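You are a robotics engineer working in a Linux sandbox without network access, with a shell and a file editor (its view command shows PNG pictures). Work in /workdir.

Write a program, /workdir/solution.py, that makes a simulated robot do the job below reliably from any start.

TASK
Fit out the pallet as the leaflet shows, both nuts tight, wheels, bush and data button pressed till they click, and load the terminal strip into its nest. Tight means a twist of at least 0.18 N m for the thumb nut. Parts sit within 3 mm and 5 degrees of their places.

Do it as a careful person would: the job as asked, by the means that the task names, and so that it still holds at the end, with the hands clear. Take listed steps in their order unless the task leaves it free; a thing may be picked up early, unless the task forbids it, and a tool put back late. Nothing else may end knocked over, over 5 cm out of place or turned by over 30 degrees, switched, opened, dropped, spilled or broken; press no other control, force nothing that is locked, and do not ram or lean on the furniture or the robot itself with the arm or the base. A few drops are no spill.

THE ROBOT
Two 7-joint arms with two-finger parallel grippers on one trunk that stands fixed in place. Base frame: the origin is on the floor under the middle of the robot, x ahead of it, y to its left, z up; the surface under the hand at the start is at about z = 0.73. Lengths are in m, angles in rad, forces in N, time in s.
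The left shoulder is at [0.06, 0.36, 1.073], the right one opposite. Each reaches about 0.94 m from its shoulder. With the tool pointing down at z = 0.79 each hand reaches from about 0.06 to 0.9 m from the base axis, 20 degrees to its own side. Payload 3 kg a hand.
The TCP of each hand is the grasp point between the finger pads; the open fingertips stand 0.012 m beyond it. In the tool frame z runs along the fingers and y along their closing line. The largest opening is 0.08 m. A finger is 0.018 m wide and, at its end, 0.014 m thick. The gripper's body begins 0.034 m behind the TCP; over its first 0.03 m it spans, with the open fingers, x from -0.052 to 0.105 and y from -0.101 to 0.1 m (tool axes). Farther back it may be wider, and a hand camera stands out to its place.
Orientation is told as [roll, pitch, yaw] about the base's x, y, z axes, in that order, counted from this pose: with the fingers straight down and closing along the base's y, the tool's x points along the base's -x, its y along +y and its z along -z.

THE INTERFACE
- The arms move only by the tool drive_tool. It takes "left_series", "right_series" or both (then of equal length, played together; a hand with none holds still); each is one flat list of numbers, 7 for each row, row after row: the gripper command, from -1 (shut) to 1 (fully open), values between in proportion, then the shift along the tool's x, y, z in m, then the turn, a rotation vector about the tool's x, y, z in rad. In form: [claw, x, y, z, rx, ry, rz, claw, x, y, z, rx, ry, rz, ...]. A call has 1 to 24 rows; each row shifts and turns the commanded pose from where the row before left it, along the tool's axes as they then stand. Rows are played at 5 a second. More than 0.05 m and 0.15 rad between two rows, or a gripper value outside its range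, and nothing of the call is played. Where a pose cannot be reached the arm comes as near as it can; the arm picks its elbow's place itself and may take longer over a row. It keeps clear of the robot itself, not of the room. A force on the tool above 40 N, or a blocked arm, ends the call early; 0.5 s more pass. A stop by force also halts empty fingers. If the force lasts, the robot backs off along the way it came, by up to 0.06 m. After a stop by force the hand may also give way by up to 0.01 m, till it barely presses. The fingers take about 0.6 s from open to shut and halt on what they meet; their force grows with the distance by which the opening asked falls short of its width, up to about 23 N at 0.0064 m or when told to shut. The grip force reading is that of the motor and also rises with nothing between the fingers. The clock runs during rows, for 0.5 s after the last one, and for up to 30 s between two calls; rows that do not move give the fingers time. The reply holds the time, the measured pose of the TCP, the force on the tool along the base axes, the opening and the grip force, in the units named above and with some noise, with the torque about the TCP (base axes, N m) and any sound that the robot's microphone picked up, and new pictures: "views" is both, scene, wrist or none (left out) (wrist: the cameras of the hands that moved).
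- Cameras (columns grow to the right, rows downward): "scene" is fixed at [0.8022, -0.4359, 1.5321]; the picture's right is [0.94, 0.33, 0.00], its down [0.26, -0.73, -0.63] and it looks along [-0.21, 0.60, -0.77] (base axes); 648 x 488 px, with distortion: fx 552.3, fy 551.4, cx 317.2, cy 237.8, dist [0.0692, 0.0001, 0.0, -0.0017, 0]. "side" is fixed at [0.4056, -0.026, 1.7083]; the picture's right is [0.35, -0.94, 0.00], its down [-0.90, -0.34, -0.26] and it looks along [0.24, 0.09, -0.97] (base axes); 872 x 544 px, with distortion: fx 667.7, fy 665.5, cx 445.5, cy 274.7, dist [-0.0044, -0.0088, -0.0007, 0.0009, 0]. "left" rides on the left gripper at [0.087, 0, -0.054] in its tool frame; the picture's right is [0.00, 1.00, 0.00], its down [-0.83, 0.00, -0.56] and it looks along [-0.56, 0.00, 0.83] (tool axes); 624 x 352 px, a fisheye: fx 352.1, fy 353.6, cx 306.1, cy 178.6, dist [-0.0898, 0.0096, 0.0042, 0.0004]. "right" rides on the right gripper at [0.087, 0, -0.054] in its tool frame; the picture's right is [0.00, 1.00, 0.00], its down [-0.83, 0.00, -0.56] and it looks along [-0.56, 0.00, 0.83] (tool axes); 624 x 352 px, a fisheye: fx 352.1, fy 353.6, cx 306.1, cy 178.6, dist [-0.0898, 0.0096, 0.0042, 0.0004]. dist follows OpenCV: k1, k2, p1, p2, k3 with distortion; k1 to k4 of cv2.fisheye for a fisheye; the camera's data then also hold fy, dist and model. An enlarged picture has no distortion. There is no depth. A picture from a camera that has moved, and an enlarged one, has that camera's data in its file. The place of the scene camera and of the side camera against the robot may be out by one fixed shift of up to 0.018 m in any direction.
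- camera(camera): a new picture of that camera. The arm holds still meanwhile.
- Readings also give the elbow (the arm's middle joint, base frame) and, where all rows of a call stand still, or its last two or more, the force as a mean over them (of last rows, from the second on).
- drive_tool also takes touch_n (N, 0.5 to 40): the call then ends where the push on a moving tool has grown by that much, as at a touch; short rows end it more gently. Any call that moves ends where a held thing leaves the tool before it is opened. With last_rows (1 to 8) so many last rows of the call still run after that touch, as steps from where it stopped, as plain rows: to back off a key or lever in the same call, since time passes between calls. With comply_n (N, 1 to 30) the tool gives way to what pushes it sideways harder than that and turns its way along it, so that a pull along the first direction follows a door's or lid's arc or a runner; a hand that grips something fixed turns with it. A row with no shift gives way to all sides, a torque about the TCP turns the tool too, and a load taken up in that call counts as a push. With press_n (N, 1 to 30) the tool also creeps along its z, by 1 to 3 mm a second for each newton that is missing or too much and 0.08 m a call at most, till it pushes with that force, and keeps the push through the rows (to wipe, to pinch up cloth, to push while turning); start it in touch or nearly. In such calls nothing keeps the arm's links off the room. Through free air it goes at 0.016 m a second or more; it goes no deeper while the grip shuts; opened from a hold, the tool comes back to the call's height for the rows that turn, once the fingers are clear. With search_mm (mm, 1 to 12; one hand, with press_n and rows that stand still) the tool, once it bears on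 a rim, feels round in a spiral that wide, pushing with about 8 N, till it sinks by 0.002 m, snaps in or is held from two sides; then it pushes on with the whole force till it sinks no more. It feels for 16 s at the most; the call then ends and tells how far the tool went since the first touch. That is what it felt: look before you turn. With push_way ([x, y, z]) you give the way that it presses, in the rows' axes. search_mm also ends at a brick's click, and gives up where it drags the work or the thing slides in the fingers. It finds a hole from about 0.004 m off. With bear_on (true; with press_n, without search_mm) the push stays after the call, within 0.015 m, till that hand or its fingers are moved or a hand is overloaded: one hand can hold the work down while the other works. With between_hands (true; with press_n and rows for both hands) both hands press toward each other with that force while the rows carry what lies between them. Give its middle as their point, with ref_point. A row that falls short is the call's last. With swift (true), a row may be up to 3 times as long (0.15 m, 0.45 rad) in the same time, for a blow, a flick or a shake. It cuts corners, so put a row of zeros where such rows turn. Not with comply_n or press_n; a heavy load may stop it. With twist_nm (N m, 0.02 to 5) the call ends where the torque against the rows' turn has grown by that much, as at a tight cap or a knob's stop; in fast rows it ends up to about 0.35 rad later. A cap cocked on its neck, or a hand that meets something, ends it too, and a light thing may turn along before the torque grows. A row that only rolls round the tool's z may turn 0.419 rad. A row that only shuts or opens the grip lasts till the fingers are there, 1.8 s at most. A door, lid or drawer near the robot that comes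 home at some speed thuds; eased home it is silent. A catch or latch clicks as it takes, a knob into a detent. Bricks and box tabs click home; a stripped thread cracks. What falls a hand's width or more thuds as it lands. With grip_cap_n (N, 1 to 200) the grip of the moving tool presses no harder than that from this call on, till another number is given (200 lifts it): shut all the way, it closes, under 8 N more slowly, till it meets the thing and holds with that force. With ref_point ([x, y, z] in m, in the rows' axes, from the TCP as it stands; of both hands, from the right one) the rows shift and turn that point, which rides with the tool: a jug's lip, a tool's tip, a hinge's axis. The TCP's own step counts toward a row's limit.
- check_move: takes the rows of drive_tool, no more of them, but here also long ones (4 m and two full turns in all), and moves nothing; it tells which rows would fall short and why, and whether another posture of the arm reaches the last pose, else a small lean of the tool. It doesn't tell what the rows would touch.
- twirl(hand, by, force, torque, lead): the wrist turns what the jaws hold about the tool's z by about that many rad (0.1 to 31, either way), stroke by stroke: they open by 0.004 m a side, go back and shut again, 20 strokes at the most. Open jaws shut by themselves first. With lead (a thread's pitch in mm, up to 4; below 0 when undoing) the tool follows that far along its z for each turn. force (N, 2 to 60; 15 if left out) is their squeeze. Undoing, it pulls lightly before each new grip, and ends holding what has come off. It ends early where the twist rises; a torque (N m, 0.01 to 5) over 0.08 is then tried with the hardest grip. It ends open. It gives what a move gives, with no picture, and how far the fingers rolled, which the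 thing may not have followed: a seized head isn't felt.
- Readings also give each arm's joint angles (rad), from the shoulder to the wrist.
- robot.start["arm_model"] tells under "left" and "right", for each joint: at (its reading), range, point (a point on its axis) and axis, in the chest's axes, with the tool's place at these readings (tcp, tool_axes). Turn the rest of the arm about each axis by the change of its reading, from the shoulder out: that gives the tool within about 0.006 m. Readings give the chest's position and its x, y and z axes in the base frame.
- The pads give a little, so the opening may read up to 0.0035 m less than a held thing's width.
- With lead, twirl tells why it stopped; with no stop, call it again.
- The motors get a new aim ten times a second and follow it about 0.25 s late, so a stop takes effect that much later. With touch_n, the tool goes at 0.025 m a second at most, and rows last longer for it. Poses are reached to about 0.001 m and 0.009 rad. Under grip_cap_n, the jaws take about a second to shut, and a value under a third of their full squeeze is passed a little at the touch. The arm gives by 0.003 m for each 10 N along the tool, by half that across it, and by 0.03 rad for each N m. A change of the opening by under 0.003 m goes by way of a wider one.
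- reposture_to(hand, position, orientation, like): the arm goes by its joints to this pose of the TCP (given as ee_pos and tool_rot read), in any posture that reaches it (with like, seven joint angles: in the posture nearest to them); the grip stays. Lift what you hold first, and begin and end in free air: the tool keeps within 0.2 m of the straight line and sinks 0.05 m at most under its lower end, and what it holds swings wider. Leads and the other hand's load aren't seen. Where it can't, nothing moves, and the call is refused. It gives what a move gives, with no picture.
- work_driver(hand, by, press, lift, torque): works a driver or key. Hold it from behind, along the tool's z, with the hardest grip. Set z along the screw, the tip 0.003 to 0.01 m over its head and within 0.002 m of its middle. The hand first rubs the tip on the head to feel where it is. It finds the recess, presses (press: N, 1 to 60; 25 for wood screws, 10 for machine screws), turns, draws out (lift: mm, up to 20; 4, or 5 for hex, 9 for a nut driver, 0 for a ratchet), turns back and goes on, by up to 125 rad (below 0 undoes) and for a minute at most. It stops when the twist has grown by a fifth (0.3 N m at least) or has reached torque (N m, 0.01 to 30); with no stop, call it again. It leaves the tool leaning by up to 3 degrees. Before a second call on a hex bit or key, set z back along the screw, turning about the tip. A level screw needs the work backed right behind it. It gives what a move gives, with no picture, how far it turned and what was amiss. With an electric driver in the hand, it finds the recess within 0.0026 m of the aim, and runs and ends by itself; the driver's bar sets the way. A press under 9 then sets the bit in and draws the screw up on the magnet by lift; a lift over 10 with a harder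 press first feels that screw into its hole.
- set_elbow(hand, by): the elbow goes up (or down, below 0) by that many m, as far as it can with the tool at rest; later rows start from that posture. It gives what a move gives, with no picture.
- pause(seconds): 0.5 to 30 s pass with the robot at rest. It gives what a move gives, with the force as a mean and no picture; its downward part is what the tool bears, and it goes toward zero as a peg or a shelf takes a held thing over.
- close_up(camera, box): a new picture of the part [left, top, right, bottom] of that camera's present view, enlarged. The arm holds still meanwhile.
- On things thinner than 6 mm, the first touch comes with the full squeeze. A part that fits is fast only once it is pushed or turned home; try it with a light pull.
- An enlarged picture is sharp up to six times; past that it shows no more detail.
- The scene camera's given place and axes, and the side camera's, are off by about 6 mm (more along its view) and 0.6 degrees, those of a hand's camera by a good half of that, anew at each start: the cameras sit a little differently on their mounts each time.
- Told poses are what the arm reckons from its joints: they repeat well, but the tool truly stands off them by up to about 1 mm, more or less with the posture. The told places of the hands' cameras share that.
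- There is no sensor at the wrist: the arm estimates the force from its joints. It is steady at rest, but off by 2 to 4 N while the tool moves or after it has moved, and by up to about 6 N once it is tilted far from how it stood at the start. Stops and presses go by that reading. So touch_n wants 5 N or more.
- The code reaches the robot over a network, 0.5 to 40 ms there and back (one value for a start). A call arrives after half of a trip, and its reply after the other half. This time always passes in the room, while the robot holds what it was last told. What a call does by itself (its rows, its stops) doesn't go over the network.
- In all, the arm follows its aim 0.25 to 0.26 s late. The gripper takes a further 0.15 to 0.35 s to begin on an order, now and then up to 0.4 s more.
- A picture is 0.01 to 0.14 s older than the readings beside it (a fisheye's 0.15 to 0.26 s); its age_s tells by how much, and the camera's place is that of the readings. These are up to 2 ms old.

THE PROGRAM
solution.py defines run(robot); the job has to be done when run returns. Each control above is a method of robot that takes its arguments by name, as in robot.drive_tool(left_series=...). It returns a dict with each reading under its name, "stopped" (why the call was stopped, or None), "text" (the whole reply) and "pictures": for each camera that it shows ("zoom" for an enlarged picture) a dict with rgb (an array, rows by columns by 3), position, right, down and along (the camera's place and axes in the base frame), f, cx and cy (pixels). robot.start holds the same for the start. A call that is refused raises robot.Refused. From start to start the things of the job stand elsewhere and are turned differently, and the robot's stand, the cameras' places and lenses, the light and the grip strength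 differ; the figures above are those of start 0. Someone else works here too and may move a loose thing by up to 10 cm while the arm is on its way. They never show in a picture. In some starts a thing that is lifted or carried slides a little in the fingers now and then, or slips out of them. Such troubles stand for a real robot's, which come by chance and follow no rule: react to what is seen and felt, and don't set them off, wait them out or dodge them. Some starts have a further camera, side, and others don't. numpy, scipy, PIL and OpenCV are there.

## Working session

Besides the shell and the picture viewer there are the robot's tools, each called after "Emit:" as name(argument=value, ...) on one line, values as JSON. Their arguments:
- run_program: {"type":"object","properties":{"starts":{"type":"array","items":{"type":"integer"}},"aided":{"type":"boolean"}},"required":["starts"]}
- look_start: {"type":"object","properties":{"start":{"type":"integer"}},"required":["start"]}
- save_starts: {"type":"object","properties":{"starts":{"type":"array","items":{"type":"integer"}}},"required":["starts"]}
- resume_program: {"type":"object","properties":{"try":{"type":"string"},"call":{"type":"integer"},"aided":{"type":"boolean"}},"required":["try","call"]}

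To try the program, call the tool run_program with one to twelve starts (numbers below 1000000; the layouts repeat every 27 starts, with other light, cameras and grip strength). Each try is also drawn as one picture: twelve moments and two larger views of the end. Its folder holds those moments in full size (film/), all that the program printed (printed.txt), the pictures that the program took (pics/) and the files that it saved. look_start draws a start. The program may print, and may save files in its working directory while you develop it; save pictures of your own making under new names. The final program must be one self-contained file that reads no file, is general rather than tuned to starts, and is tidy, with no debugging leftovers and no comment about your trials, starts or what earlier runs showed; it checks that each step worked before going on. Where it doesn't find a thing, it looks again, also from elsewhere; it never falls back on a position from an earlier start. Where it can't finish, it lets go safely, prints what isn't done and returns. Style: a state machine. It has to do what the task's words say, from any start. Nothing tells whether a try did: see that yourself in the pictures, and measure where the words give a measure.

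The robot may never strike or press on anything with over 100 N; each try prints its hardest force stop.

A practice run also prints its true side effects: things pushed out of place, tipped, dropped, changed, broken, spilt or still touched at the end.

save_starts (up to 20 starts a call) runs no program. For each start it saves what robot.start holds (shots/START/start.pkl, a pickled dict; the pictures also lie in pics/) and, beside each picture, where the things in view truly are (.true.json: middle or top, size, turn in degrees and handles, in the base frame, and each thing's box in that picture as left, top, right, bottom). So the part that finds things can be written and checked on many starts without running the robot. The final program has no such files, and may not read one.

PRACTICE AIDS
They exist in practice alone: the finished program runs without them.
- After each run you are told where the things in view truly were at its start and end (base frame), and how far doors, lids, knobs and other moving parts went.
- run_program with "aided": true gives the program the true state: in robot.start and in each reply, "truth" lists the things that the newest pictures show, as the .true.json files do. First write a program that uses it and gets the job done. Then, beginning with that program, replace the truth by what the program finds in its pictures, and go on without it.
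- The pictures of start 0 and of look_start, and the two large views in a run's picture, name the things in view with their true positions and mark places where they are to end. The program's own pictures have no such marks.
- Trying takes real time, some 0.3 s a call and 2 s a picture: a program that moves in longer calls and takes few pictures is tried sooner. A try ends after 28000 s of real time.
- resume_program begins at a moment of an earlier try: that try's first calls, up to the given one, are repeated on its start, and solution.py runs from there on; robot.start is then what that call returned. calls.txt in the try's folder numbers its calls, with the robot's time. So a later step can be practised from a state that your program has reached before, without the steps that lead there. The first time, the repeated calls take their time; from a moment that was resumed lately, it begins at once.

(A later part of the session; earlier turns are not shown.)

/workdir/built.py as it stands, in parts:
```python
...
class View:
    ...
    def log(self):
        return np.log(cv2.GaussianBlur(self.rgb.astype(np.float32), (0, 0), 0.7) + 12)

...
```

Emit:
run_program(starts=[429,430,431,432,433,434,435,436,437,438,439,440])

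```text
start 429: the program ran to its end; ended at 702 s after 451 calls; force stops 0; side effects: none; picture: runs/039_start429/film.png
truly, at the start (base frame, m): steel dowel middle [0.63, 0.245, 0.758], turned -90.0 degrees; steel dowel middle [0.695, 0.245, 0.758], turned -90.0 degrees; nest block middle [0.732, 0.357, 0.748], turned 135.0 degrees; sensor flag middle [0.7, -0.03, 0.757], turned -90.0 degrees; terminal strip middle [0.626, 0.118, 0.748], turned 118.0 degrees; corner wheel middle [0.563, 0.401, 0.742], turned 23.0 degrees; corner wheel middle [0.635, 0.51, 0.736], turned -131.0 degrees; corner wheel middle [0.562, 0.226, 0.742], turned 46.0 degrees; corner wheel middle [0.584, 0.315, 0.746], turned -18.0 degrees; thumb nut middle [0.667, -0.114, 0.747], turned 154.0 degrees; thumb nut middle [0.839, -0.148, 0.741], turned 102.0 degrees; index bush middle [0.772, -0.043, 0.75], turned -125.0 degrees; data button middle [0.772, -0.16, 0.75], turned 170.0 degrees; blue hose plug middle [0.682, -0.324, 0.747], turned -112.0 degrees; red hose plug middle [0.727, -0.324, 0.747], turned -112.0 degrees; pallet kit board middle [0.7, 0.11, 0.741], turned -90.0 degrees
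truly, at the end (base frame, m): steel dowel middle [0.758, 0.14, 0.766], turned -91.0 degrees; steel dowel middle [0.758, 0.08, 0.766], turned -90.0 degrees; nest block middle [0.739, 0.11, 0.766], turned -90.0 degrees; sensor flag middle [0.69, 0.134, 0.765], turned -90.0 degrees; terminal strip middle [0.733, 0.11, 0.776], turned 90.0 degrees; corner wheel middle [0.685, 0.041, 0.766], turned -135.0 degrees; corner wheel middle [0.794, 0.179, 0.766], turned -132.0 degrees; corner wheel middle [0.793, 0.041, 0.766], turned -124.0 degrees; corner wheel middle [0.686, 0.179, 0.766], turned -19.0 degrees; thumb nut middle [0.74, 0.172, 0.781], turned 127.0 degrees; thumb nut middle [0.739, 0.048, 0.781], turned 77.0 degrees; index bush middle [0.69, 0.084, 0.76], turned -125.0 degrees; data button middle [0.788, 0.11, 0.759], turned 169.0 degrees; blue hose plug middle [0.682, -0.324, 0.747], turned -112.0 degrees; red hose plug middle [0.727, -0.324, 0.747], turned -112.0 degrees
APPROACH: the terminal strip is not where it was
The pallet is fitted out.
t 702 calls 451 mishaps 1 cpu 64 MB 303 elbow y 0.41

start 430: the program ran to its end; ended at 668 s after 432 calls; force stops 0; side effects: none; picture: runs/039_start430/film.png
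truly, at the start (base frame, m): steel dowel middle [0.68, 0.245, 0.758], turned -90.0 degrees; steel dowel middle [0.745, 0.245, 0.758], turned -90.0 degrees; nest block middle [0.83, 0.315, 0.748], turned -90.0 degrees; sensor flag middle [0.75, -0.03, 0.757], turned -90.0 degrees; terminal strip middle [0.644, -0.227, 0.738], turned 162.0 degrees; corner wheel middle [0.688, 0.185, 0.746], turned 124.0 degrees; corner wheel middle [0.643, 0.273, 0.746], turned 65.0 degrees; corner wheel middle [0.594, 0.142, 0.736], turned 117.0 degrees; corner wheel middle [0.734, 0.285, 0.746], turned -45.0 degrees; thumb nut middle [0.787, -0.002, 0.747], turned -160.0 degrees; thumb nut middle [0.609, 0.005, 0.739], turned -72.0 degrees; index bush middle [0.684, -0.123, 0.75], turned 75.0 degrees; data button middle [0.595, -0.106, 0.74], turned 102.0 degrees; blue hose plug middle [0.732, -0.324, 0.747], turned -112.0 degrees; red hose plug middle [0.777, -0.324, 0.747], turned -112.0 degrees; pallet kit board middle [0.75, 0.11, 0.741], turned -90.0 degrees
truly, at the end (base frame, m): steel dowel middle [0.787, 0.14, 0.766], turned -91.0 degrees; steel dowel middle [0.786, 0.08, 0.766], turned -91.0 degrees; nest block middle [0.768, 0.11, 0.766], turned -91.0 degrees; sensor flag middle [0.719, 0.135, 0.765], turned -90.0 degrees; terminal strip middle [0.762, 0.111, 0.776], turned -91.0 degrees; corner wheel middle [0.713, 0.042, 0.766], turned 123.0 degrees; corner wheel middle [0.823, 0.179, 0.766], turned 64.0 degrees; corner wheel middle [0.715, 0.18, 0.766], turned 117.0 degrees; corner wheel middle [0.821, 0.041, 0.766], turned -32.0 degrees; thumb nut middle [0.767, 0.049, 0.781], turned 156.0 degrees; thumb nut middle [0.769, 0.172, 0.781], turned -96.0 degrees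; index bush middle [0.719, 0.085, 0.76], turned 77.0 degrees; data button middle [0.817, 0.11, 0.759], turned 131.0 degrees; blue hose plug middle [0.732, -0.324, 0.747], turned -112.0 degrees
The pallet is fitted out.
t 668 calls 432 mishaps 0 cpu 50 MB 225 elbow y 0.39

start 431: the program ran to its end; ended at 550 s after 364 calls; force stops 0; side effects: none; picture: runs/039_start431/film.png
truly, at the start (base frame, m): steel dowel middle [0.63, 0.295, 0.758], turned -90.0 degrees; steel dowel middle [0.695, 0.295, 0.758], turned -90.0 degrees; nest block middle [0.78, 0.365, 0.748], turned -90.0 degrees; sensor flag middle [0.7, 0.02, 0.757], turned -90.0 degrees; terminal strip middle [0.571, 0.003, 0.748], turned 64.0 degrees; corner wheel middle [0.805, 0.522, 0.736], turned 163.0 degrees; corner wheel middle [0.597, 0.24, 0.746], turned 24.0 degrees; corner wheel middle [0.636, 0.459, 0.746], turned 38.0 degrees; corner wheel middle [0.867, 0.443, 0.736], turned 111.0 degrees; thumb nut middle [0.57, -0.078, 0.747], turned -42.0 degrees; thumb nut middle [0.758, -0.004, 0.747], turned -10.0 degrees; index bush middle [0.655, -0.189, 0.74], turned 171.0 degrees; data button middle [0.656, -0.127, 0.75], turned -79.0 degrees; blue hose plug middle [0.682, -0.274, 0.747], turned -112.0 degrees; red hose plug middle [0.727, -0.274, 0.747], turned -112.0 degrees; pallet kit board middle [0.7, 0.16, 0.741], turned -90.0 degrees
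truly, at the end (base frame, m): steel dowel middle [0.759, 0.13, 0.766], turned -90.0 degrees; steel dowel middle [0.759, 0.19, 0.766], turned -94.0 degrees; nest block middle [0.74, 0.159, 0.766], turned -90.0 degrees; sensor flag middle [0.691, 0.184, 0.765], turned -90.0 degrees; terminal strip middle [0.734, 0.16, 0.776], turned 90.0 degrees; corner wheel middle [0.687, 0.229, 0.766], turned 163.0 degrees; corner wheel middle [0.686, 0.091, 0.766], turned 25.0 degrees; corner wheel middle [0.795, 0.229, 0.766], turned 37.0 degrees; corner wheel middle [0.794, 0.091, 0.766], turned 112.0 degrees; thumb nut middle [0.74, 0.222, 0.781], turned -73.0 degrees; thumb nut middle [0.74, 0.098, 0.781], turned -42.0 degrees; index bush middle [0.691, 0.134, 0.76], turned -176.0 degrees; data button middle [0.789, 0.16, 0.759], turned -53.0 degrees; blue hose plug middle [0.682, -0.274, 0.747], turned -112.0 degrees; red hose plug middle [0.727, -0.274, 0.747], turned -112.0 degrees
The pallet is fitted out.
t 550 calls 364 mishaps 0 cpu 39 MB 217 elbow y 0.42

start 432: the program ran to its end; ended at 608 s after 401 calls; force stops 0; side effects: none; picture: runs/039_start432/film.png
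truly, at the start (base frame, m): steel dowel middle [0.63, 0.145, 0.758], turned -90.0 degrees; steel dowel middle [0.695, 0.145, 0.758], turned -90.0 degrees; nest block middle [0.78, 0.215, 0.748], turned -90.0 degrees; sensor flag middle [0.7, -0.13, 0.757], turned -90.0 degrees; terminal strip middle [0.77, -0.144, 0.748], turned -17.0 degrees; corner wheel middle [0.867, 0.344, 0.736], turned 55.0 degrees; corner wheel middle [0.694, 0.405, 0.736], turned -44.0 degrees; corner wheel middle [0.607, 0.403, 0.736], turned 102.0 degrees; corner wheel middle [0.562, 0.181, 0.742], turned 148.0 degrees; thumb nut middle [0.659, -0.153, 0.747], turned 78.0 degrees; thumb nut middle [0.554, -0.008, 0.738], turned 100.0 degrees; index bush middle [0.622, -0.051, 0.75], turned 171.0 degrees; data button middle [0.604, -0.204, 0.75], turned 3.0 degrees; blue hose plug middle [0.682, -0.424, 0.747], turned -112.0 degrees; red hose plug middle [0.727, -0.424, 0.747], turned -112.0 degrees; pallet kit board middle [0.7, 0.01, 0.741], turned -90.0 degrees
truly, at the end (base frame, m): steel dowel middle [0.758, -0.02, 0.766], turned -88.0 degrees; steel dowel middle [0.759, 0.04, 0.766], turned -104.0 degrees; nest block middle [0.741, 0.01, 0.766], turned -90.0 degrees; sensor flag middle [0.69, 0.034, 0.765], turned -90.0 degrees; terminal strip middle [0.733, 0.01, 0.776], turned 90.0 degrees; corner wheel middle [0.794, 0.079, 0.766], turned 34.0 degrees; corner wheel middle [0.686, -0.059, 0.766], turned -44.0 degrees; corner wheel middle [0.686, 0.079, 0.766], turned 102.0 degrees; corner wheel middle [0.794, -0.059, 0.766], turned -44.0 degrees; thumb nut middle [0.74, -0.052, 0.781], turned 50.0 degrees; thumb nut middle [0.74, 0.072, 0.781], turned 73.0 degrees;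 index bush middle [0.691, -0.016, 0.76], turned 172.0 degrees; data button middle [0.789, 0.01, 0.759], turned 18.0 degrees; blue hose plug middle [0.682, -0.424, 0.747], turned -112.0 degrees; red hose plug middle [0.727, -0.424, 0.747], turned -112.0 degrees
The pallet is fitted out.
t 608 calls 401 mishaps 0 cpu 47 MB 227 elbow y 0.39

start 433: the program ran to its end; ended at 555 s after 365 calls; force stops 0; side effects: none; picture: runs/039_start433/film.png
truly, at the start (base frame, m): steel dowel middle [0.63, 0.195, 0.758], turned -90.0 degrees; steel dowel middle [0.695, 0.195, 0.758], turned -90.0 degrees; nest block middle [0.782, 0.377, 0.747], turned -74.0 degrees; sensor flag middle [0.7, -0.08, 0.757], turned -90.0 degrees; terminal strip middle [0.602, 0.154, 0.748], turned -1.0 degrees; corner wheel middle [0.688, 0.41, 0.736], turned 121.0 degrees; corner wheel middle [0.594, 0.289, 0.746], turned -4.0 degrees; corner wheel middle [0.588, 0.423, 0.736], turned -40.0 degrees; corner wheel middle [0.598, -0.021, 0.746], turned -105.0 degrees; thumb nut middle [0.698, -0.172, 0.747], turned -88.0 degrees; thumb nut middle [0.611, 0.095, 0.747], turned -120.0 degrees; index bush middle [0.611, 0.05, 0.75], turned -148.0 degrees; data button middle [0.734, -0.074, 0.75], turned 54.0 degrees; blue hose plug middle [0.682, -0.374, 0.747], turned -112.0 degrees; pallet kit board middle [0.7, 0.06, 0.741], turned -90.0 degrees; pallet plate middle [0.74, 0.06, 0.763], turned -90.0 degrees
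truly, at the end (base frame, m): steel dowel middle [0.758, 0.029, 0.766], turned -73.0 degrees; steel dowel middle [0.758, 0.089, 0.766], turned -85.0 degrees; nest block middle [0.739, 0.059, 0.766], turned -90.0 degrees; sensor flag middle [0.689, 0.083, 0.765], turned -90.0 degrees; terminal strip middle [0.733, 0.059, 0.776], turned -91.0 degrees; corner wheel middle [0.793, -0.009, 0.766], turned 121.0 degrees; corner wheel middle [0.685, -0.009, 0.766], turned -4.0 degrees; corner wheel middle [0.685, 0.129, 0.766], turned -41.0 degrees; corner wheel middle [0.793, 0.129, 0.766], turned -105.0 degrees; thumb nut middle [0.739, -0.002, 0.781], turned -125.0 degrees; thumb nut middle [0.739, 0.122, 0.781], turned -156.0 degrees; index bush middle [0.69, 0.034, 0.76], turned -148.0 degrees; data button middle [0.788, 0.06, 0.759], turned 69.0 degrees; blue hose plug middle [0.682, -0.374, 0.747], turned -112.0 degrees; red hose plug middle [0.727, -0.374, 0.747], turned -112.0 degrees
The pallet is fitted out.
t 555 calls 365 mishaps 0 cpu 39 MB 217 elbow y 0.41

start 434: the program ran to its end; ended at 604 s after 389 calls; force stops 0; side effects: none; picture: runs/039_start434/film.png
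truly, at the start (base frame, m): steel dowel middle [0.63, 0.245, 0.758], turned -90.0 degrees; steel dowel middle [0.695, 0.245, 0.758], turned -90.0 degrees; nest block middle [0.78, 0.315, 0.748], turned -90.0 degrees; sensor flag middle [0.7, -0.03, 0.757], turned -90.0 degrees; terminal strip middle [0.79, -0.159, 0.748], turned 130.0 degrees; corner wheel middle [0.602, 0.176, 0.746], turned -2.0 degrees; corner wheel middle [0.632, 0.04, 0.746], turned 122.0 degrees; corner wheel middle [0.858, 0.358, 0.736], turned 80.0 degrees; corner wheel middle [0.716, 0.381, 0.746], turned 60.0 degrees; thumb nut middle [0.616, 0.113, 0.747], turned 8.0 degrees; thumb nut middle [0.624, -0.157, 0.747], turned 41.0 degrees; index bush middle [0.703, -0.255, 0.739], turned -7.0 degrees; data button middle [0.575, 0.067, 0.75], turned 98.0 degrees; blue hose plug middle [0.682, -0.324, 0.747], turned -112.0 degrees; pallet kit board middle [0.7, 0.11, 0.741], turned -90.0 degrees; red hose plug middle [0.727, -0.324, 0.747], turned -112.0 degrees
truly, at the end (base frame, m): steel dowel middle [0.758, 0.08, 0.766], turned -90.0 degrees; steel dowel middle [0.758, 0.14, 0.766], turned -103.0 degrees; nest block middle [0.74, 0.111, 0.766], turned -90.0 degrees; sensor flag middle [0.69, 0.134, 0.765], turned -90.0 degrees; terminal strip middle [0.734, 0.11, 0.776], turned -90.0 degrees; corner wheel middle [0.685, 0.041, 0.766], turned -3.0 degrees; corner wheel middle [0.686, 0.179, 0.766], turned 122.0 degrees; corner wheel middle [0.793, 0.041, 0.766], turned 79.0 degrees; corner wheel middle [0.794, 0.179, 0.766], turned 60.0 degrees; thumb nut middle [0.74, 0.172, 0.781], turned -23.0 degrees; thumb nut middle [0.739, 0.048, 0.781], turned 10.0 degrees; index bush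 middle [0.691, 0.084, 0.76], turned -15.0 degrees; data button middle [0.789, 0.11, 0.759], turned 127.0 degrees; blue hose plug middle [0.682, -0.324, 0.747], turned -112.0 degrees; red hose plug middle [0.727, -0.324, 0.747], turned -112.0 degrees
The pallet is fitted out.
t 604 calls 389 mishaps 0 cpu 45 MB 232 elbow y 0.41

start 435: the program ran to its end; ended at 683 s after 441 calls; force stops 0; side effects: none; picture: runs/039_start435/film.png
truly, at the start (base frame, m): steel dowel middle [0.68, 0.195, 0.758], turned -90.0 degrees; steel dowel middle [0.745, 0.195, 0.758], turned -90.0 degrees; nest block middle [0.812, 0.244, 0.748], turned 100.0 degrees; sensor flag middle [0.75, -0.08, 0.757], turned -90.0 degrees; terminal strip middle [0.826, -0.183, 0.748], turned -111.0 degrees; corner wheel middle [0.701, 0.407, 0.736], turned -126.0 degrees; corner wheel middle [0.807, 0.431, 0.736], turned -109.0 degrees; corner wheel middle [0.6, 0.193, 0.736], turned 31.0 degrees; corner wheel middle [0.596, 0.331, 0.736], turned -162.0 degrees; thumb nut middle [0.638, 0.101, 0.747], turned 84.0 degrees; thumb nut middle [0.874, -0.292, 0.738], turned -113.0 degrees; index bush middle [0.668, -0.003, 0.75], turned -107.0 degrees; data button middle [0.749, -0.268, 0.74], turned 115.0 degrees; blue hose plug middle [0.732, -0.374, 0.747], turned -112.0 degrees; pallet kit board middle [0.75, 0.06, 0.741], turned -90.0 degrees; red hose plug middle [0.777, -0.374, 0.747], turned -112.0 degrees
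truly, at the end (base frame, m): steel dowel middle [0.769, 0.088, 0.766], turned -94.0 degrees; steel dowel middle [0.768, 0.027, 0.766], turned -70.0 degrees; nest block middle [0.75, 0.057, 0.766], turned -91.0 degrees; sensor flag middle [0.701, 0.083, 0.765], turned -92.0 degrees; terminal strip middle [0.744, 0.058, 0.776], turned -91.0 degrees; corner wheel middle [0.802, -0.012, 0.766], turned -110.0 degrees; corner wheel middle [0.694, -0.01, 0.766], turned -110.0 degrees; corner wheel middle [0.806, 0.126, 0.766], turned 29.0 degrees; corner wheel middle [0.698, 0.128, 0.766], turned -164.0 degrees; thumb nut middle [0.752, 0.12, 0.781], turned 53.0 degrees; thumb nut middle [0.749, -0.004, 0.781], turned -147.0 degrees; index bush middle [0.7, 0.033, 0.76], turned -122.0 degrees; data button middle [0.799, 0.057, 0.759], turned 143.0 degrees; blue hose plug middle [0.732, -0.374, 0.747], turned -112.0 degrees
The pallet is fitted out.
t 683 calls 441 mishaps 0 cpu 55 MB 236 elbow y 0.40

start 436: the program ran to its end; ended at 810 s after 518 calls; force stops 0; side effects: none; picture: runs/039_start436/film.png
truly, at the start (base frame, m): steel dowel middle [0.73, 0.195, 0.758], turned -90.0 degrees; steel dowel middle [0.795, 0.195, 0.758], turned -90.0 degrees; nest block middle [0.82, 0.296, 0.748], turned 98.0 degrees; sensor flag middle [0.8, -0.08, 0.757], turned -90.0 degrees; terminal strip middle [0.866, -0.148, 0.748], turned 144.0 degrees; corner wheel middle [0.679, 0.333, 0.746], turned 98.0 degrees; corner wheel middle [0.674, 0.379, 0.742], turned 146.0 degrees; corner wheel middle [0.694, 0.101, 0.746], turned 179.0 degrees; corner wheel middle [0.653, 0.149, 0.736], turned 178.0 degrees; thumb nut middle [0.85, -0.232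, 0.747], turned -142.0 degrees; thumb nut middle [0.703, -0.205, 0.747], turned -142.0 degrees; index bush middle [0.656, -0.062, 0.74], turned 80.0 degrees; data button middle [0.755, -0.277, 0.74], turned 116.0 degrees; pallet kit board middle [0.8, 0.06, 0.741], turned -90.0 degrees; pallet plate middle [0.84, 0.06, 0.763], turned -90.0 degrees
truly, at the end (base frame, m): steel dowel middle [0.765, 0.03, 0.766], turned -95.0 degrees; steel dowel middle [0.766, 0.09, 0.766], turned -104.0 degrees; nest block middle [0.747, 0.061, 0.766], turned -91.0 degrees; sensor flag middle [0.698, 0.086, 0.765], turned -92.0 degrees; terminal strip middle [0.74, 0.061, 0.776], turned -91.0 degrees; corner wheel middle [0.692, -0.007, 0.766], turned 140.0 degrees; corner wheel middle [0.803, 0.128, 0.766], turned 46.0 degrees; corner wheel middle [0.8, -0.01, 0.766], turned 147.0 degrees; corner wheel middle [0.695, 0.131, 0.766], turned 176.0 degrees; thumb nut middle [0.746, -0.002, 0.781], turned -162.0 degrees; thumb nut middle [0.749, 0.122, 0.781], turned 158.0 degrees; index bush middle [0.698, 0.036, 0.76], turned 77.0 degrees; data button middle [0.797, 0.059, 0.759], turned -141.0 degrees
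APPROACH: the thumb nut is not where it was
CARRY: the flag has swung too far in the fingers
The pallet is fitted out.
t 810 calls 518 mishaps 2 cpu 78 MB 232 elbow y 0.39

start 437: the program ran to its end; ended at 661 s after 430 calls; force stops 0; side effects: none; picture: runs/039_start437/film.png
truly, at the start (base frame, m): steel dowel middle [0.68, 0.195, 0.758], turned -90.0 degrees; steel dowel middle [0.745, 0.195, 0.758], turned -90.0 degrees; nest block middle [0.812, 0.377, 0.747], turned 137.0 degrees; sensor flag middle [0.75, -0.08, 0.757], turned -90.0 degrees; terminal strip middle [0.821, -0.296, 0.738], turned 10.0 degrees; corner wheel middle [0.667, 0.275, 0.746], turned -115.0 degrees; corner wheel middle [0.638, 0.087, 0.746], turned -75.0 degrees; corner wheel middle [0.688, 0.142, 0.746], turned -35.0 degrees; corner wheel middle [0.714, 0.235, 0.746], turned 6.0 degrees; thumb nut middle [0.622, -0.215, 0.747], turned 179.0 degrees; thumb nut middle [0.593, -0.02, 0.738], turned -174.0 degrees; index bush middle [0.816, -0.231, 0.75], turned 64.0 degrees; data button middle [0.708, -0.199, 0.75], turned 19.0 degrees; pallet kit board middle [0.75, 0.06, 0.741], turned -90.0 degrees; blue hose plug middle [0.732, -0.374, 0.747], turned -112.0 degrees; pallet plate middle [0.79, 0.06, 0.763], turned -90.0 degrees
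truly, at the end (base frame, m): steel dowel middle [0.768, 0.03, 0.766], turned -95.0 degrees; steel dowel middle [0.769, 0.09, 0.766], turned -101.0 degrees; nest block middle [0.75, 0.061, 0.766], turned -91.0 degrees; sensor flag middle [0.7, 0.084, 0.765], turned -92.0 degrees; terminal strip middle [0.744, 0.061, 0.776], turned 89.0 degrees; corner wheel middle [0.695, -0.009, 0.766], turned -117.0 degrees; corner wheel middle [0.697, 0.129, 0.766], turned -76.0 degrees; corner wheel middle [0.803, -0.01, 0.766], turned -35.0 degrees; corner wheel middle [0.805, 0.128, 0.766], turned 6.0 degrees; thumb nut middle [0.749, -0.002, 0.781], turned 153.0 degrees; thumb nut middle [0.751, 0.122, 0.781], turned 159.0 degrees; index bush middle [0.701, 0.034, 0.76], turned 48.0 degrees; data button middle [0.799, 0.059, 0.759], turned 63.0 degrees; blue hose plug middle [0.732, -0.374, 0.747], turned -112.0 degrees
The pallet is fitted out.
t 661 calls 430 mishaps 0 cpu 50 MB 227 elbow y 0.40

start 438: the program ran to its end; ended at 648 s after 423 calls; force stops 0; side effects: none; picture: runs/039_start438/film.png
truly, at the start (base frame, m): steel dowel middle [0.63, 0.295, 0.758], turned -90.0 degrees; steel dowel middle [0.695, 0.295, 0.758], turned -90.0 degrees; nest block middle [0.78, 0.365, 0.748], turned -90.0 degrees; sensor flag middle [0.7, 0.02, 0.757], turned -90.0 degrees; terminal strip middle [0.803, -0.11, 0.748], turned 24.0 degrees; corner wheel middle [0.6, 0.363, 0.746], turned -104.0 degrees; corner wheel middle [0.674, 0.337, 0.746], turned -156.0 degrees; corner wheel middle [0.551, 0.438, 0.736], turned -89.0 degrees; corner wheel middle [0.543, 0.347, 0.736], turned 173.0 degrees; thumb nut middle [0.614, 0.189, 0.747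], turned -140.0 degrees; thumb nut middle [0.619, -0.012, 0.747], turned -34.0 degrees; index bush middle [0.771, -0.049, 0.75], turned 113.0 degrees; data button middle [0.658, -0.179, 0.74], turned 106.0 degrees; blue hose plug middle [0.682, -0.274, 0.747], turned -112.0 degrees; red hose plug middle [0.727, -0.274, 0.747], turned -112.0 degrees; pallet kit board middle [0.7, 0.16, 0.741], turned -90.0 degrees
truly, at the end (base frame, m): steel dowel middle [0.758, 0.13, 0.766], turned -90.0 degrees; steel dowel middle [0.758, 0.19, 0.766], turned -96.0 degrees; nest block middle [0.74, 0.159, 0.766], turned -90.0 degrees; sensor flag middle [0.69, 0.184, 0.765], turned -90.0 degrees; terminal strip middle [0.733, 0.159, 0.776], turned 89.0 degrees; corner wheel middle [0.794, 0.229, 0.766], turned -105.0 degrees; corner wheel middle [0.685, 0.091, 0.766], turned -156.0 degrees; corner wheel middle [0.793, 0.091, 0.766], turned -89.0 degrees; corner wheel middle [0.686, 0.229, 0.766], turned 173.0 degrees; thumb nut middle [0.74, 0.222, 0.781], turned -171.0 degrees; thumb nut middle [0.739, 0.098, 0.781], turned -72.0 degrees; index bush middle [0.691, 0.134, 0.76], turned 83.0 degrees; data button middle [0.789, 0.16, 0.759], turned 141.0 degrees; blue hose plug middle [0.682, -0.274, 0.747], turned -112.0 degrees; red hose plug middle [0.727, -0.274, 0.747], turned -112.0 degrees
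CARRY: the left arm was stopped in row 1 (left hand): the held thing left the tool; the commanded pose is now the measured one
The pallet is fitted out.
t 648 calls 423 mishaps 1 cpu 54 MB 227 elbow y 0.41

start 439: the program ran to its end; ended at 598 s after 388 calls; force stops 0; side effects: none; picture: runs/039_start439/film.png
truly, at the start (base frame, m): steel dowel middle [0.63, 0.195, 0.758], turned -90.0 degrees; steel dowel middle [0.695, 0.195, 0.758], turned -90.0 degrees; nest block middle [0.78, 0.265, 0.748], turned -90.0 degrees; sensor flag middle [0.7, -0.08, 0.757], turned -90.0 degrees; terminal strip middle [0.617, -0.076, 0.748], turned -123.0 degrees; corner wheel middle [0.622, 0.07, 0.746], turned -43.0 degrees; corner wheel middle [0.564, 0.376, 0.742], turned -112.0 degrees; corner wheel middle [0.595, 0.19, 0.746], turned 39.0 degrees; corner wheel middle [0.689, 0.441, 0.736], turned -41.0 degrees; thumb nut middle [0.625, -0.294, 0.738], turned -150.0 degrees; thumb nut middle [0.596, 0.12, 0.747], turned 16.0 degrees; index bush middle [0.761, -0.249, 0.75], turned 13.0 degrees; data button middle [0.637, 0.021, 0.75], turned -152.0 degrees; blue hose plug middle [0.682, -0.374, 0.747], turned -112.0 degrees; red hose plug middle [0.727, -0.374, 0.747], turned -112.0 degrees; pallet kit board middle [0.7, 0.06, 0.741], turned -90.0 degrees
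truly, at the end (base frame, m): steel dowel middle [0.759, 0.029, 0.766], turned -80.0 degrees; steel dowel middle [0.758, 0.09, 0.766], turned -85.0 degrees; nest block middle [0.74, 0.06, 0.766], turned -90.0 degrees; sensor flag middle [0.69, 0.084, 0.765], turned -91.0 degrees; terminal strip middle [0.733, 0.059, 0.776], turned -90.0 degrees; corner wheel middle [0.686, -0.009, 0.766], turned -43.0 degrees; corner wheel middle [0.794, -0.009, 0.766], turned 88.0 degrees; corner wheel middle [0.794, 0.129, 0.766], turned 37.0 degrees; corner wheel middle [0.686, 0.129, 0.766], turned -42.0 degrees; thumb nut middle [0.74, -0.002, 0.781], turned -170.0 degrees; thumb nut middle [0.74, 0.122, 0.781], turned -14.0 degrees; index bush middle [0.691, 0.034, 0.76], turned 0.0 degrees; data button middle [0.789, 0.06, 0.759], turned -166.0 degrees; blue hose plug middle [0.682, -0.374, 0.747], turned -112.0 degrees; red hose plug middle [0.727, -0.374, 0.747], turned -112.0 degrees
The pallet is fitted out.
t 598 calls 388 mishaps 0 cpu 41 MB 210 elbow y 0.42

start 440: the program ran to its end; ended at 701 s after 446 calls; force stops 0; side effects: none; picture: runs/039_start440/film.png
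truly, at the start (base frame, m): steel dowel middle [0.68, 0.145, 0.758], turned -90.0 degrees; steel dowel middle [0.745, 0.145, 0.758], turned -90.0 degrees; nest block middle [0.836, 0.336, 0.746], turned -75.0 degrees; sensor flag middle [0.75, -0.13, 0.757], turned -90.0 degrees; terminal strip middle [0.699, -0.31, 0.746], turned 142.0 degrees; corner wheel middle [0.639, 0.118, 0.746], turned 10.0 degrees; corner wheel middle [0.628, 0.186, 0.746], turned 93.0 degrees; corner wheel middle [0.611, 0.246, 0.741], turned 78.0 degrees; corner wheel middle [0.851, 0.207, 0.746], turned 126.0 degrees; thumb nut middle [0.778, -0.16, 0.747], turned -90.0 degrees; thumb nut middle [0.809, -0.309, 0.742], turned -51.0 degrees; index bush middle [0.609, -0.022, 0.74], turned 160.0 degrees; data button middle [0.682, 0.003, 0.75], turned 44.0 degrees; pallet kit board middle [0.75, 0.01, 0.741], turned -90.0 degrees; pallet plate middle [0.79, 0.01, 0.763], turned -90.0 degrees; blue hose plug middle [0.732, -0.424, 0.747], turned -112.0 degrees
truly, at the end (base frame, m): steel dowel middle [0.777, 0.04, 0.766], turned -104.0 degrees; steel dowel middle [0.777, -0.02, 0.766], turned -101.0 degrees; nest block middle [0.759, 0.011, 0.766], turned -90.0 degrees; sensor flag middle [0.709, 0.034, 0.765], turned -90.0 degrees; terminal strip middle [0.752, 0.01, 0.776], turned 90.0 degrees; corner wheel middle [0.812, -0.059, 0.766], turned 9.0 degrees; corner wheel middle [0.705, 0.079, 0.766], turned 93.0 degrees; corner wheel middle [0.704, -0.059, 0.766], turned 89.0 degrees; corner wheel middle [0.813, 0.079, 0.766], turned 120.0 degrees; thumb nut middle [0.758, -0.052, 0.781], turned -121.0 degrees; thumb nut middle [0.759, 0.072, 0.781], turned -31.0 degrees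; index bush middle [0.71, -0.016, 0.76], turned 146.0 degrees; data button middle [0.808, 0.01, 0.759], turned 44.0 degrees; blue hose plug middle [0.732, -0.424, 0.747], turned -112.0 degrees
The pallet is fitted out.
t 701 calls 446 mishaps 0 cpu 49 MB 231 elbow y 0.39
```

```bash
cd /workdir && python lg.py 039; for d in runs/039_start*; do echo -n "$(grep -c 'heard: snap' $d/log.txt) "; done; echo; cat > t48.py <<'EOF'
import glob,re,numpy as np
for d in sorted(glob.glob('/workdir/runs/039_start*')):
    for m in re.finditer(r'fingers_slip: (\w+) (.*) gf ([\d.]+) free (.*)',open(d+'/log.txt').read()):
        tz=np.array([float(x.split('/')[1]) for x in m[2].split()])[-13:]; fr=np.array(m[4].split(),float)
        b=np.median(fr[:9])
        print(d[-3:],m[1],m[3],f'base {b:.2f} sd {fr[:9].std():.2f} mean {tz.mean()-b:.2f} top3 {np.sort(tz)[-3:].mean()-b:.2f} max {tz.max()-b:.2f} |',m[4])
EOF
python t48.py
```

```text
start429 gf ['35.9'] SURV dowL:6 dowL:6 nesL:6 nutL:6 Tt nutR*(15/48) nutR*(17/48) nutL nutL:6 Tt wheL:6S wheL:6S wheR wheR:6 wheL(0/35):6 butR* butL:6 busL:6 flaL flaL:6 strL <<409 APPROACH: the terminal strip is not where it was>> RECO INSP SURV strL:6 INSP
start430 gf ['38.8'] SURV wheL* PULL dowL:6 dowL:6 nesL:6 nutL:6S Tt nutR nutR:6 Tt wheL:6 wheL:6S wheL:6S wheL:6 butL butL:6S busL busL:6 flaL flaL:6 strR* strL:6 INSP
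start431 gf ['25.3'] SURV dowL:6 dowL:6 nesL:6 nutL:6 Tt nutL:6 Tt wheL:6 wheL:6S wheL:6 wheL:6S butL:6S busL:6 flaL:6 strL:6 INSP
start432 gf ['22.2'] SURV dowL:6 dowL:6S nesL:6 nutR:6 Tt nutL:6 Tt wheL:6 wheL:6 wheL:6 wheR:6S butL:6S busL:6 flaR flaR:6 strR:6 INSP
start433 gf ['31.5'] SURV dowL:6 dowL:6 nesL:6 nutL:6 Tt nutR:6 Tt wheL:6S wheL:6 wheL:6S wheL:6 butL:6 busL:6 flaL flaL:6 strL:6 INSP
start434 gf ['39.4'] SURV dowL:6S dowL:6 nesL:6 nutL:6 Tt nutL:6 Tt wheL:6S wheL:6 wheL:6 wheL:6S butL:6 busR* busR(50/40):6S flaL:6S strR:6 INSP
start435 gf ['31.1'] SURV busR* busR* PULL dowL:6 dowL:6 nesL:6 nutL:6 Tt nutR nutR:6 Tt wheL:6 wheL:6 wheL:6S wheL:6S butR(30/30) butR(30/30):6 busR:6 flaR:6S strR:6 INSP
start436 gf ['36.3'] SURV wheR* wheR* PULL dowL dowL dowL:6 dowL:6 nesL:6 nutR <<151 APPROACH: the thumb nut is not where it was>> RECO INSP SURV nutR nutR:6S Tt nutR nutR:6 Tt wheL wheL wheL wheL:6S wheL:6S wheL:6 wheL:6 butR(30/30):6 busL:6 flaR:6S <<455 CARRY: the flag has swung too far in the fingers>> RECO flaR:6S strR(30/30) strR(30/30):6 INSP
start437 gf ['39.1'] SURV wheL* PULL dowL:6 dowL:6 nesL* nesL(30/30):6 nutR:6 Tt nutL:6 Tt wheL:6 wheL:6 wheL:6S wheL:6 butL(30/30):6 busR:6 flaR flaR:6 strR strR:6 INSP
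start438 gf ['36.9'] SURV dowL:6 dowL:6 nesL:6 nutL:6 Tt nutL:6 Tt wheL:6S wheL:6 wheL:6 wheL:6S butL <<298 CARRY: the left arm was stopped in row 1 (left hand): the held thing left the tool; the commanded>> RECO INSP SURV butL:6S busR:6 flaL:6S strR* strL:6 INSP
start439 gf ['31.0'] SURV dowL:6S dowL:6 nesL:6 nutL:6 Tt nutR:6 Tt wheL:6 wheL:6S wheL:6S wheL:6 butL:6 busR busR:6S flaR flaR:6 strR:6 INSP
start440 gf ['41.3'] SURV butR* PULL dowL:6 dowL:6 nesL:6 nutR:6 Tt nutR(21/40) nutR(24/30):6 Tt wheL:6 wheL:6 wheR:6S wheR(30/0):6S butL:6S busL:6S flaR flaR:6S strR:6 INSP
6 6 6 6 6 6 6 6 6 6 6 6 
429 True 25.9 base 0.14 sd 0.06 mean 0.08 top3 0.21 max 0.22 | 0.25 0.15 0.17 0.10 0.14 0.12 0.01 0.14 0.07 0.01 -0.04 0.14 0.16
429 True 25.9 base 0.07 sd 0.07 mean 0.11 top3 0.29 max 0.32 | 0.14 0.09 0.07 0.12 -0.07 0.01 -0.06 0.04 0.13 -0.06 0.01 0.14 0.29
430 True 22.0 base 0.08 sd 0.06 mean 0.09 top3 0.33 max 0.36 | 0.18 0.19 0.02 0.03 0.07 0.06 0.08 0.18 0.09 0.32 0.15 -0.12 0.30
430 True 20.8 base 0.12 sd 0.07 mean 0.09 top3 0.22 max 0.30 | 0.13 0.03 0.15 0.08 0.00 0.19 0.12 0.07 0.25 0.06 0.05 0.19 0.16
431 True 25.4 base 0.09 sd 0.08 mean 0.14 top3 0.26 max 0.29 | 0.20 0.03 0.15 0.13 0.07 0.26 0.03 0.05 0.09 0.03 0.01 0.08 0.16
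431 True 24.9 base 0.05 sd 0.08 mean 0.19 top3 0.38 max 0.48 | 0.03 0.05 -0.04 0.00 0.05 0.17 0.16 0.11 -0.06 -0.02 0.07 0.14 0.31
432 True 22.1 base 0.11 sd 0.13 mean 0.10 top3 0.26 max 0.27 | 0.02 -0.06 0.11 0.18 -0.04 -0.19 0.14 0.18 0.25 0.13 -0.01 0.10 0.10
432 True 22.2 base 0.01 sd 0.08 mean 0.12 top3 0.22 max 0.28 | 0.13 0.13 -0.10 -0.05 0.00 -0.04 0.07 0.07 0.01 0.01 0.00 0.07 0.11
433 True 30.9 base 0.00 sd 0.08 mean 0.11 top3 0.28 max 0.35 | -0.09 -0.05 -0.13 0.03 0.01 0.00 -0.08 0.10 0.10 0.19 0.04 0.03 0.29
433 True 30.9 base -0.04 sd 0.06 mean 0.16 top3 0.31 max 0.37 | -0.11 -0.12 -0.08 0.02 -0.02 -0.04 -0.09 0.06 -0.01 0.00 -0.07 -0.06 -0.04
434 True 23.7 base -0.05 sd 0.06 mean 0.15 top3 0.30 max 0.32 | -0.12 -0.08 -0.05 0.01 -0.13 -0.03 0.05 -0.07 0.01 -0.07 0.10 -0.09 -0.20
434 True 24.7 base -0.03 sd 0.05 mean 0.16 top3 0.30 max 0.34 | 0.00 -0.14 -0.10 -0.06 -0.03 0.04 -0.06 -0.03 -0.02 -0.05 0.03 -0.14 -0.06
435 True 31.4 base -0.03 sd 0.08 mean 0.13 top3 0.26 max 0.30 | -0.01 -0.03 0.13 -0.02 -0.03 -0.06 0.07 -0.04 -0.17 -0.04 -0.14 -0.03 0.17
435 True 30.9 base 0.02 sd 0.06 mean 0.15 top3 0.26 max 0.27 | -0.07 0.07 -0.03 0.04 0.01 0.02 -0.04 0.05 0.12 0.06 -0.01 0.05 -0.01
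436 True 24.1 base -0.11 sd 0.07 mean 0.20 top3 0.30 max 0.32 | -0.11 0.06 -0.14 -0.22 -0.09 -0.16 -0.04 -0.10 -0.11 0.06 -0.02 -0.02 0.01
436 True 24.8 base -0.16 sd 0.11 mean 0.32 top3 0.50 max 0.58 | -0.27 -0.18 -0.03 -0.17 0.12 -0.08 -0.04 -0.16 -0.22 -0.11 -0.01 -0.09 -0.13
437 True 22.9 base 0.00 sd 0.08 mean 0.05 top3 0.24 max 0.28 | 0.18 0.04 -0.03 0.00 -0.06 0.04 0.00 -0.10 0.11 0.08 -0.04 0.05 -0.06
437 True 22.0 base 0.10 sd 0.11 mean 0.09 top3 0.26 max 0.29 | 0.05 0.01 -0.01 0.21 0.12 0.21 0.09 0.10 0.34 0.21 0.31 0.24 0.22
438 True 26.0 base 0.06 sd 0.04 mean 0.03 top3 0.18 max 0.25 | 0.08 0.12 0.06 0.06 0.08 0.08 0.02 -0.03 0.04 -0.04 0.11 0.03 0.19
438 True 27.4 base -0.03 sd 0.09 mean 0.09 top3 0.25 max 0.26 | -0.03 0.05 -0.12 0.11 -0.05 0.12 -0.05 0.08 -0.11 -0.17 -0.01 0.14 0.22
439 True 30.8 base 0.13 sd 0.07 mean 0.12 top3 0.32 max 0.37 | 0.16 0.19 0.13 0.01 0.15 0.13 0.17 -0.02 0.02 0.06 -0.05 0.17 0.10
439 True 31.1 base 0.07 sd 0.09 mean 0.15 top3 0.27 max 0.30 | 0.08 -0.01 -0.04 0.07 0.00 0.18 0.24 0.11 -0.01 -0.08 0.13 0.06 0.13
440 True 24.1 base -0.02 sd 0.05 mean 0.11 top3 0.22 max 0.23 | -0.02 0.06 -0.08 0.05 0.01 -0.06 -0.01 -0.04 -0.10 -0.06 -0.03 0.05 -0.13
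440 True 24.7 base 0.10 sd 0.07 mean 0.10 top3 0.24 max 0.29 | 0.10 0.14 0.06 0.09 -0.10 0.14 0.13 0.08 0.14 0.03 0.06 0.11 -0.08
```

```bash
cd /workdir && cat > t49.py <<'EOF'
import glob,re,numpy as np
X=[];per=[]
for d in sorted(glob.glob('/workdir/runs/039_start*')):
    for m in re.finditer(r'fingers_slip: (\w+) (.*) gf ([\d.]+) free (.*)',open(d+'/log.txt').read()):
        a=np.array([x.split('/') for x in m[2].split()],float)[-13:]; fr=np.array(m[4].split(),float); b=np.mean(fr[:9]); gf=float(m[3])
        k=np.arange(13); o=a[:,0]-a[:,0].mean()
        P=max(np.arange(4,12,.1),key=lambda p:abs((o*np.exp(-2j*np.pi*k/p)).sum())); per.append(P)
        ph=(2*np.pi*k/6+np.angle((o*np.exp(-2j*np.pi*k/6)).sum()))%(2*np.pi)
        X+= [(p,t-b,gf,oo) for p,t,oo in zip(ph,a[:,1],o)]
X=np.array(X); print(np.round(per,1))
for i in range(12):
    s=(X[:,0]//(np.pi/6)==i); print(i*30,s.sum(),f'open {X[s,3].mean():.2f} T {X[s,1].mean():.3f} +- {X[s,1].std()/np.sqrt(s.sum()):.3f} sd {X[s,1].std():.3f} per N {(X[s,1]/X[s,2]).mean():.4f}')
EOF
python t49.py; grep -n -i -l "twist\|0.0115" t*.py e*.py | head -20
```

```text
Traceback (most recent call last):
  File "/workdir/t49.py", line 7, in <module>
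    P=max(np.arange(4,12,.1),key=lambda p:abs((o*np.exp(-2j*np.pi*k/p)).sum())); per.append(P)
  File "/workdir/t49.py", line 7, in <lambda>
    P=max(np.arange(4,12,.1),key=lambda p:abs((o*np.exp(-2j*np.pi*k/p)).sum())); per.append(P)
                                               ~^~~~~~~~~~~~~~~~~~~~~~
ValueError: operands could not be broadcast together with shapes (11,) (13,) 
```

```bash
cd /workdir && sed -i 's/^        k=np.arange(13); o=/        if len(a)<13: print(d,len(a)); continue\n        k=np.arange(13); o=/' t49.py && python t49.py
```

```text
/workdir/runs/039_start431 11
/workdir/runs/039_start431 12
[6.3 6.2 6.1 6.  6.1 6.5 6.2 6.3 6.  6.1 6.  6.1 6.1 6.1 6.1 6.  6.4 6.1
 6.1 6.  6.1 6.1]
0 18 open 0.24 T 0.109 +- 0.030 sd 0.128 per N 0.0042
30 30 open 0.20 T 0.090 +- 0.014 sd 0.076 per N 0.0034
60 19 open 0.11 T 0.035 +- 0.031 sd 0.137 per N 0.0013
90 28 open -0.08 T 0.010 +- 0.020 sd 0.105 per N 0.0004
120 20 open -0.19 T -0.030 +- 0.021 sd 0.094 per N -0.0012
150 27 open -0.28 T 0.059 +- 0.022 sd 0.116 per N 0.0022
180 22 open -0.28 T 0.191 +- 0.017 sd 0.078 per N 0.0077
210 28 open -0.18 T 0.271 +- 0.013 sd 0.070 per N 0.0103
240 19 open -0.03 T 0.203 +- 0.028 sd 0.122 per N 0.0078
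270 29 open 0.07 T 0.196 +- 0.016 sd 0.087 per N 0.0076
300 20 open 0.19 T 0.152 +- 0.025 sd 0.113 per N 0.0059
330 26 open 0.27 T 0.158 +- 0.017 sd 0.085 per N 0.0063
```

```bash
cd /workdir && cat > t50.py <<'EOF'
import glob,re,numpy as np
R=[]
for d in sorted(glob.glob('/workdir/runs/03[24-9]_start*')):
    T=open(d+'/log.txt').read(); full=re.findall(r'gf ([\d.]+)',T)
    for m in re.finditer(r'fingers_slip: (\w+) (.*) gf ([\d.]+)',T):
        a=np.array([x.split('/') for x in m[2].split()],float)[-13:]; gf=float(m[3])
        if len(a)<13: continue
        k=np.arange(13); o=a[:,0]-a[:,0].mean()
        ph=np.degrees(2*np.pi*k/6+np.angle((o*np.exp(-2j*np.pi*k/6)).sum()))%360
        hi=(ph>195)&(ph<255); lo=(ph>90)&(ph<150)
        R.append((gf,float(full[0]),a[hi,1].mean()-a[lo,1].mean(),a[:,0].mean(),np.ptp(a[:,0])))
R=np.array(R); print(len(R))
for lo,hi in((20,22.5),(22.5,24.5),(24.5,26),(26,28),(28,33)):
    s=(R[:,0]>=lo)&(R[:,0]<hi); print(lo,hi,s.sum(),'full %.0f'%R[s,1].mean(),'swing %.3f +- %.3f'%(R[s,2].mean(),R[s,2].std()/np.sqrt(s.sum())),'open %.2f'%R[s,3].mean())
for lo,hi in((19,24),(24,28),(28,34),(34,50)):
    s=(R[:,1]>=lo)&(R[:,1]<hi); print('full',lo,hi,s.sum(),'gf %.0f'%R[s,0].mean(),'swing %.3f +- %.3f'%(R[s,2].mean(),R[s,2].std()/np.sqrt(s.sum())),'open %.2f'%R[s,3].mean())
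EOF
python t50.py
```

```text
138
20 22.5 16 full 28 swing 0.208 +- 0.015 open 25.07
22.5 24.5 28 full 35 swing 0.239 +- 0.015 open 25.02
24.5 26 37 full 37 swing 0.242 +- 0.013 open 25.01
26 28 30 full 35 swing 0.237 +- 0.014 open 24.99
28 33 27 full 30 swing 0.269 +- 0.016 open 24.91
full 19 24 18 gf 22 swing 0.228 +- 0.015 open 25.06
full 24 28 16 gf 26 swing 0.253 +- 0.021 open 25.00
full 28 34 36 gf 29 swing 0.263 +- 0.012 open 24.93
full 34 50 68 gf 25 swing 0.231 +- 0.010 open 25.01
```

```bash
cd /workdir && grep -n "NUT_SQUEEZE\|twist_nm\|twirl" src_0*/h_job.py sol_024.py | cut -c1-210 | head -30; grep -l -i "crack" runs/*/log.txt runs/*/printed.txt 2>/dev/null | head; grep -l -i "twirl\|twist" runs/*/solution.py | head -30
```

```text
src_024/h_job.py:411:        stood = arm.play(arm.still(1) + arm.own_rows(steps), twist_nm=twist)
src_026/h_job.py:148:NUT_SQUEEZE = 28  # N; the fingers slip round a nut at 0.0115 N m for each N, so at 0.22 N m even with a weak grip
src_026/h_job.py:472:        arm.play(arm.still(1) + arm.own_rows(HALF_TURN), grip_cap_n=NUT_SQUEEZE)
src_031/h_job.py:156:NUT_SQUEEZE = 28  # N; the fingers slip round a nut at 0.0115 N m for each N, so at 0.22 N m even with a weak grip
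src_031/h_job.py:489:        arm.play(arm.still(1) + arm.own_rows([NUT_STEP] * (5 if testing else 8)), grip_cap_n=NUT_SQUEEZE)
src_032/h_job.py:166:NUT_SQUEEZE = 28  # N; the fingers slip round a nut at 0.0115 N m for each N, so at 0.22 N m even with a weak grip
src_032/h_job.py:521:        arm.play(arm.still(1) + arm.own_rows([NUT_STEP] * (5 if testing else 8)), grip_cap_n=NUT_SQUEEZE)
src_034/h_job.py:166:NUT_SQUEEZE = 28  # N; the fingers slip round a nut at 0.0115 N m for each N, so at 0.22 N m even with a weak grip
src_034/h_job.py:521:        arm.play(arm.still(1) + arm.own_rows([NUT_STEP] * (5 if testing else 8)), grip_cap_n=NUT_SQUEEZE)
src_035/h_job.py:183:NUT_SQUEEZE = 28  # N; the fingers slip round a nut at 0.0115 N m for each N, so at 0.22 N m even with a weak grip
src_035/h_job.py:560:        arm.play(arm.still(1) + arm.own_rows([NUT_STEP] * (5 if testing else 8)), grip_cap_n=NUT_SQUEEZE)
src_035b/h_job.py:184:NUT_SQUEEZE = 28  # N; the fingers slip round a nut at 0.0115 N m for each N, so at 0.22 N m even with a weak grip
src_035b/h_job.py:561:        arm.play(arm.still(1) + arm.own_rows([NUT_STEP] * (5 if testing else 8)), grip_cap_n=NUT_SQUEEZE)
src_036/h_job.py:184:NUT_SQUEEZE = 28  # N; the fingers slip round a nut at 0.0115 N m for each N, so at 0.22 N m even with a weak grip
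src_036/h_job.py:576:        arm.play(arm.still(1) + arm.own_rows([NUT_STEP] * (5 if testing else 8)), grip_cap_n=NUT_SQUEEZE)
src_037/h_job.py:188:NUT_SQUEEZE = 28  # N; the fingers slip round a nut at 0.0115 N m for each N, so at 0.22 N m even with a weak grip
src_037/h_job.py:584:        arm.play(arm.still(1) + arm.own_rows([NUT_STEP] * (5 if testing else 8)), grip_cap_n=NUT_SQUEEZE)
src_039/h_job.py:188:NUT_SQUEEZE = 28  # N; the fingers slip round a nut only at a twist of over 0.2 N m
src_039/h_job.py:586:        arm.play(arm.still(1) + arm.own_rows([NUT_STEP] * (5 if testing else 8)), grip_cap_n=NUT_SQUEEZE)
sol_024.py:1781:        stood = arm.play(arm.still(1) + arm.own_rows(steps), twist_nm=twist)
runs/011_start0/solution.py
runs/014_start0/solution.py
runs/015_start0/solution.py
runs/018_start0/solution.py
runs/019_start0/solution.py
runs/021_start0/solution.py
runs/021_start1/solution.py
runs/021_start2/solution.py
runs/021_start4/solution.py
runs/022_start0/solution.py
runs/023_start0/solution.py
runs/024_start1/solution.py
runs/024_start10/solution.py
runs/024_start11/solution.py
runs/024_start12/solution.py
runs/024_start2/solution.py
runs/024_start3/solution.py
runs/024_start4/solution.py
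runs/024_start5/solution.py
runs/024_start6/solution.py
runs/024_start7/solution.py
runs/024_start8/solution.py
runs/024_start9/solution.py
runs/025_start7/solution.py
runs/026_start13/solution.py
runs/026_start15/solution.py
runs/026_start16/solution.py
runs/026_start18/solution.py
runs/026_start20/solution.py
runs/026_start21/solution.py
```

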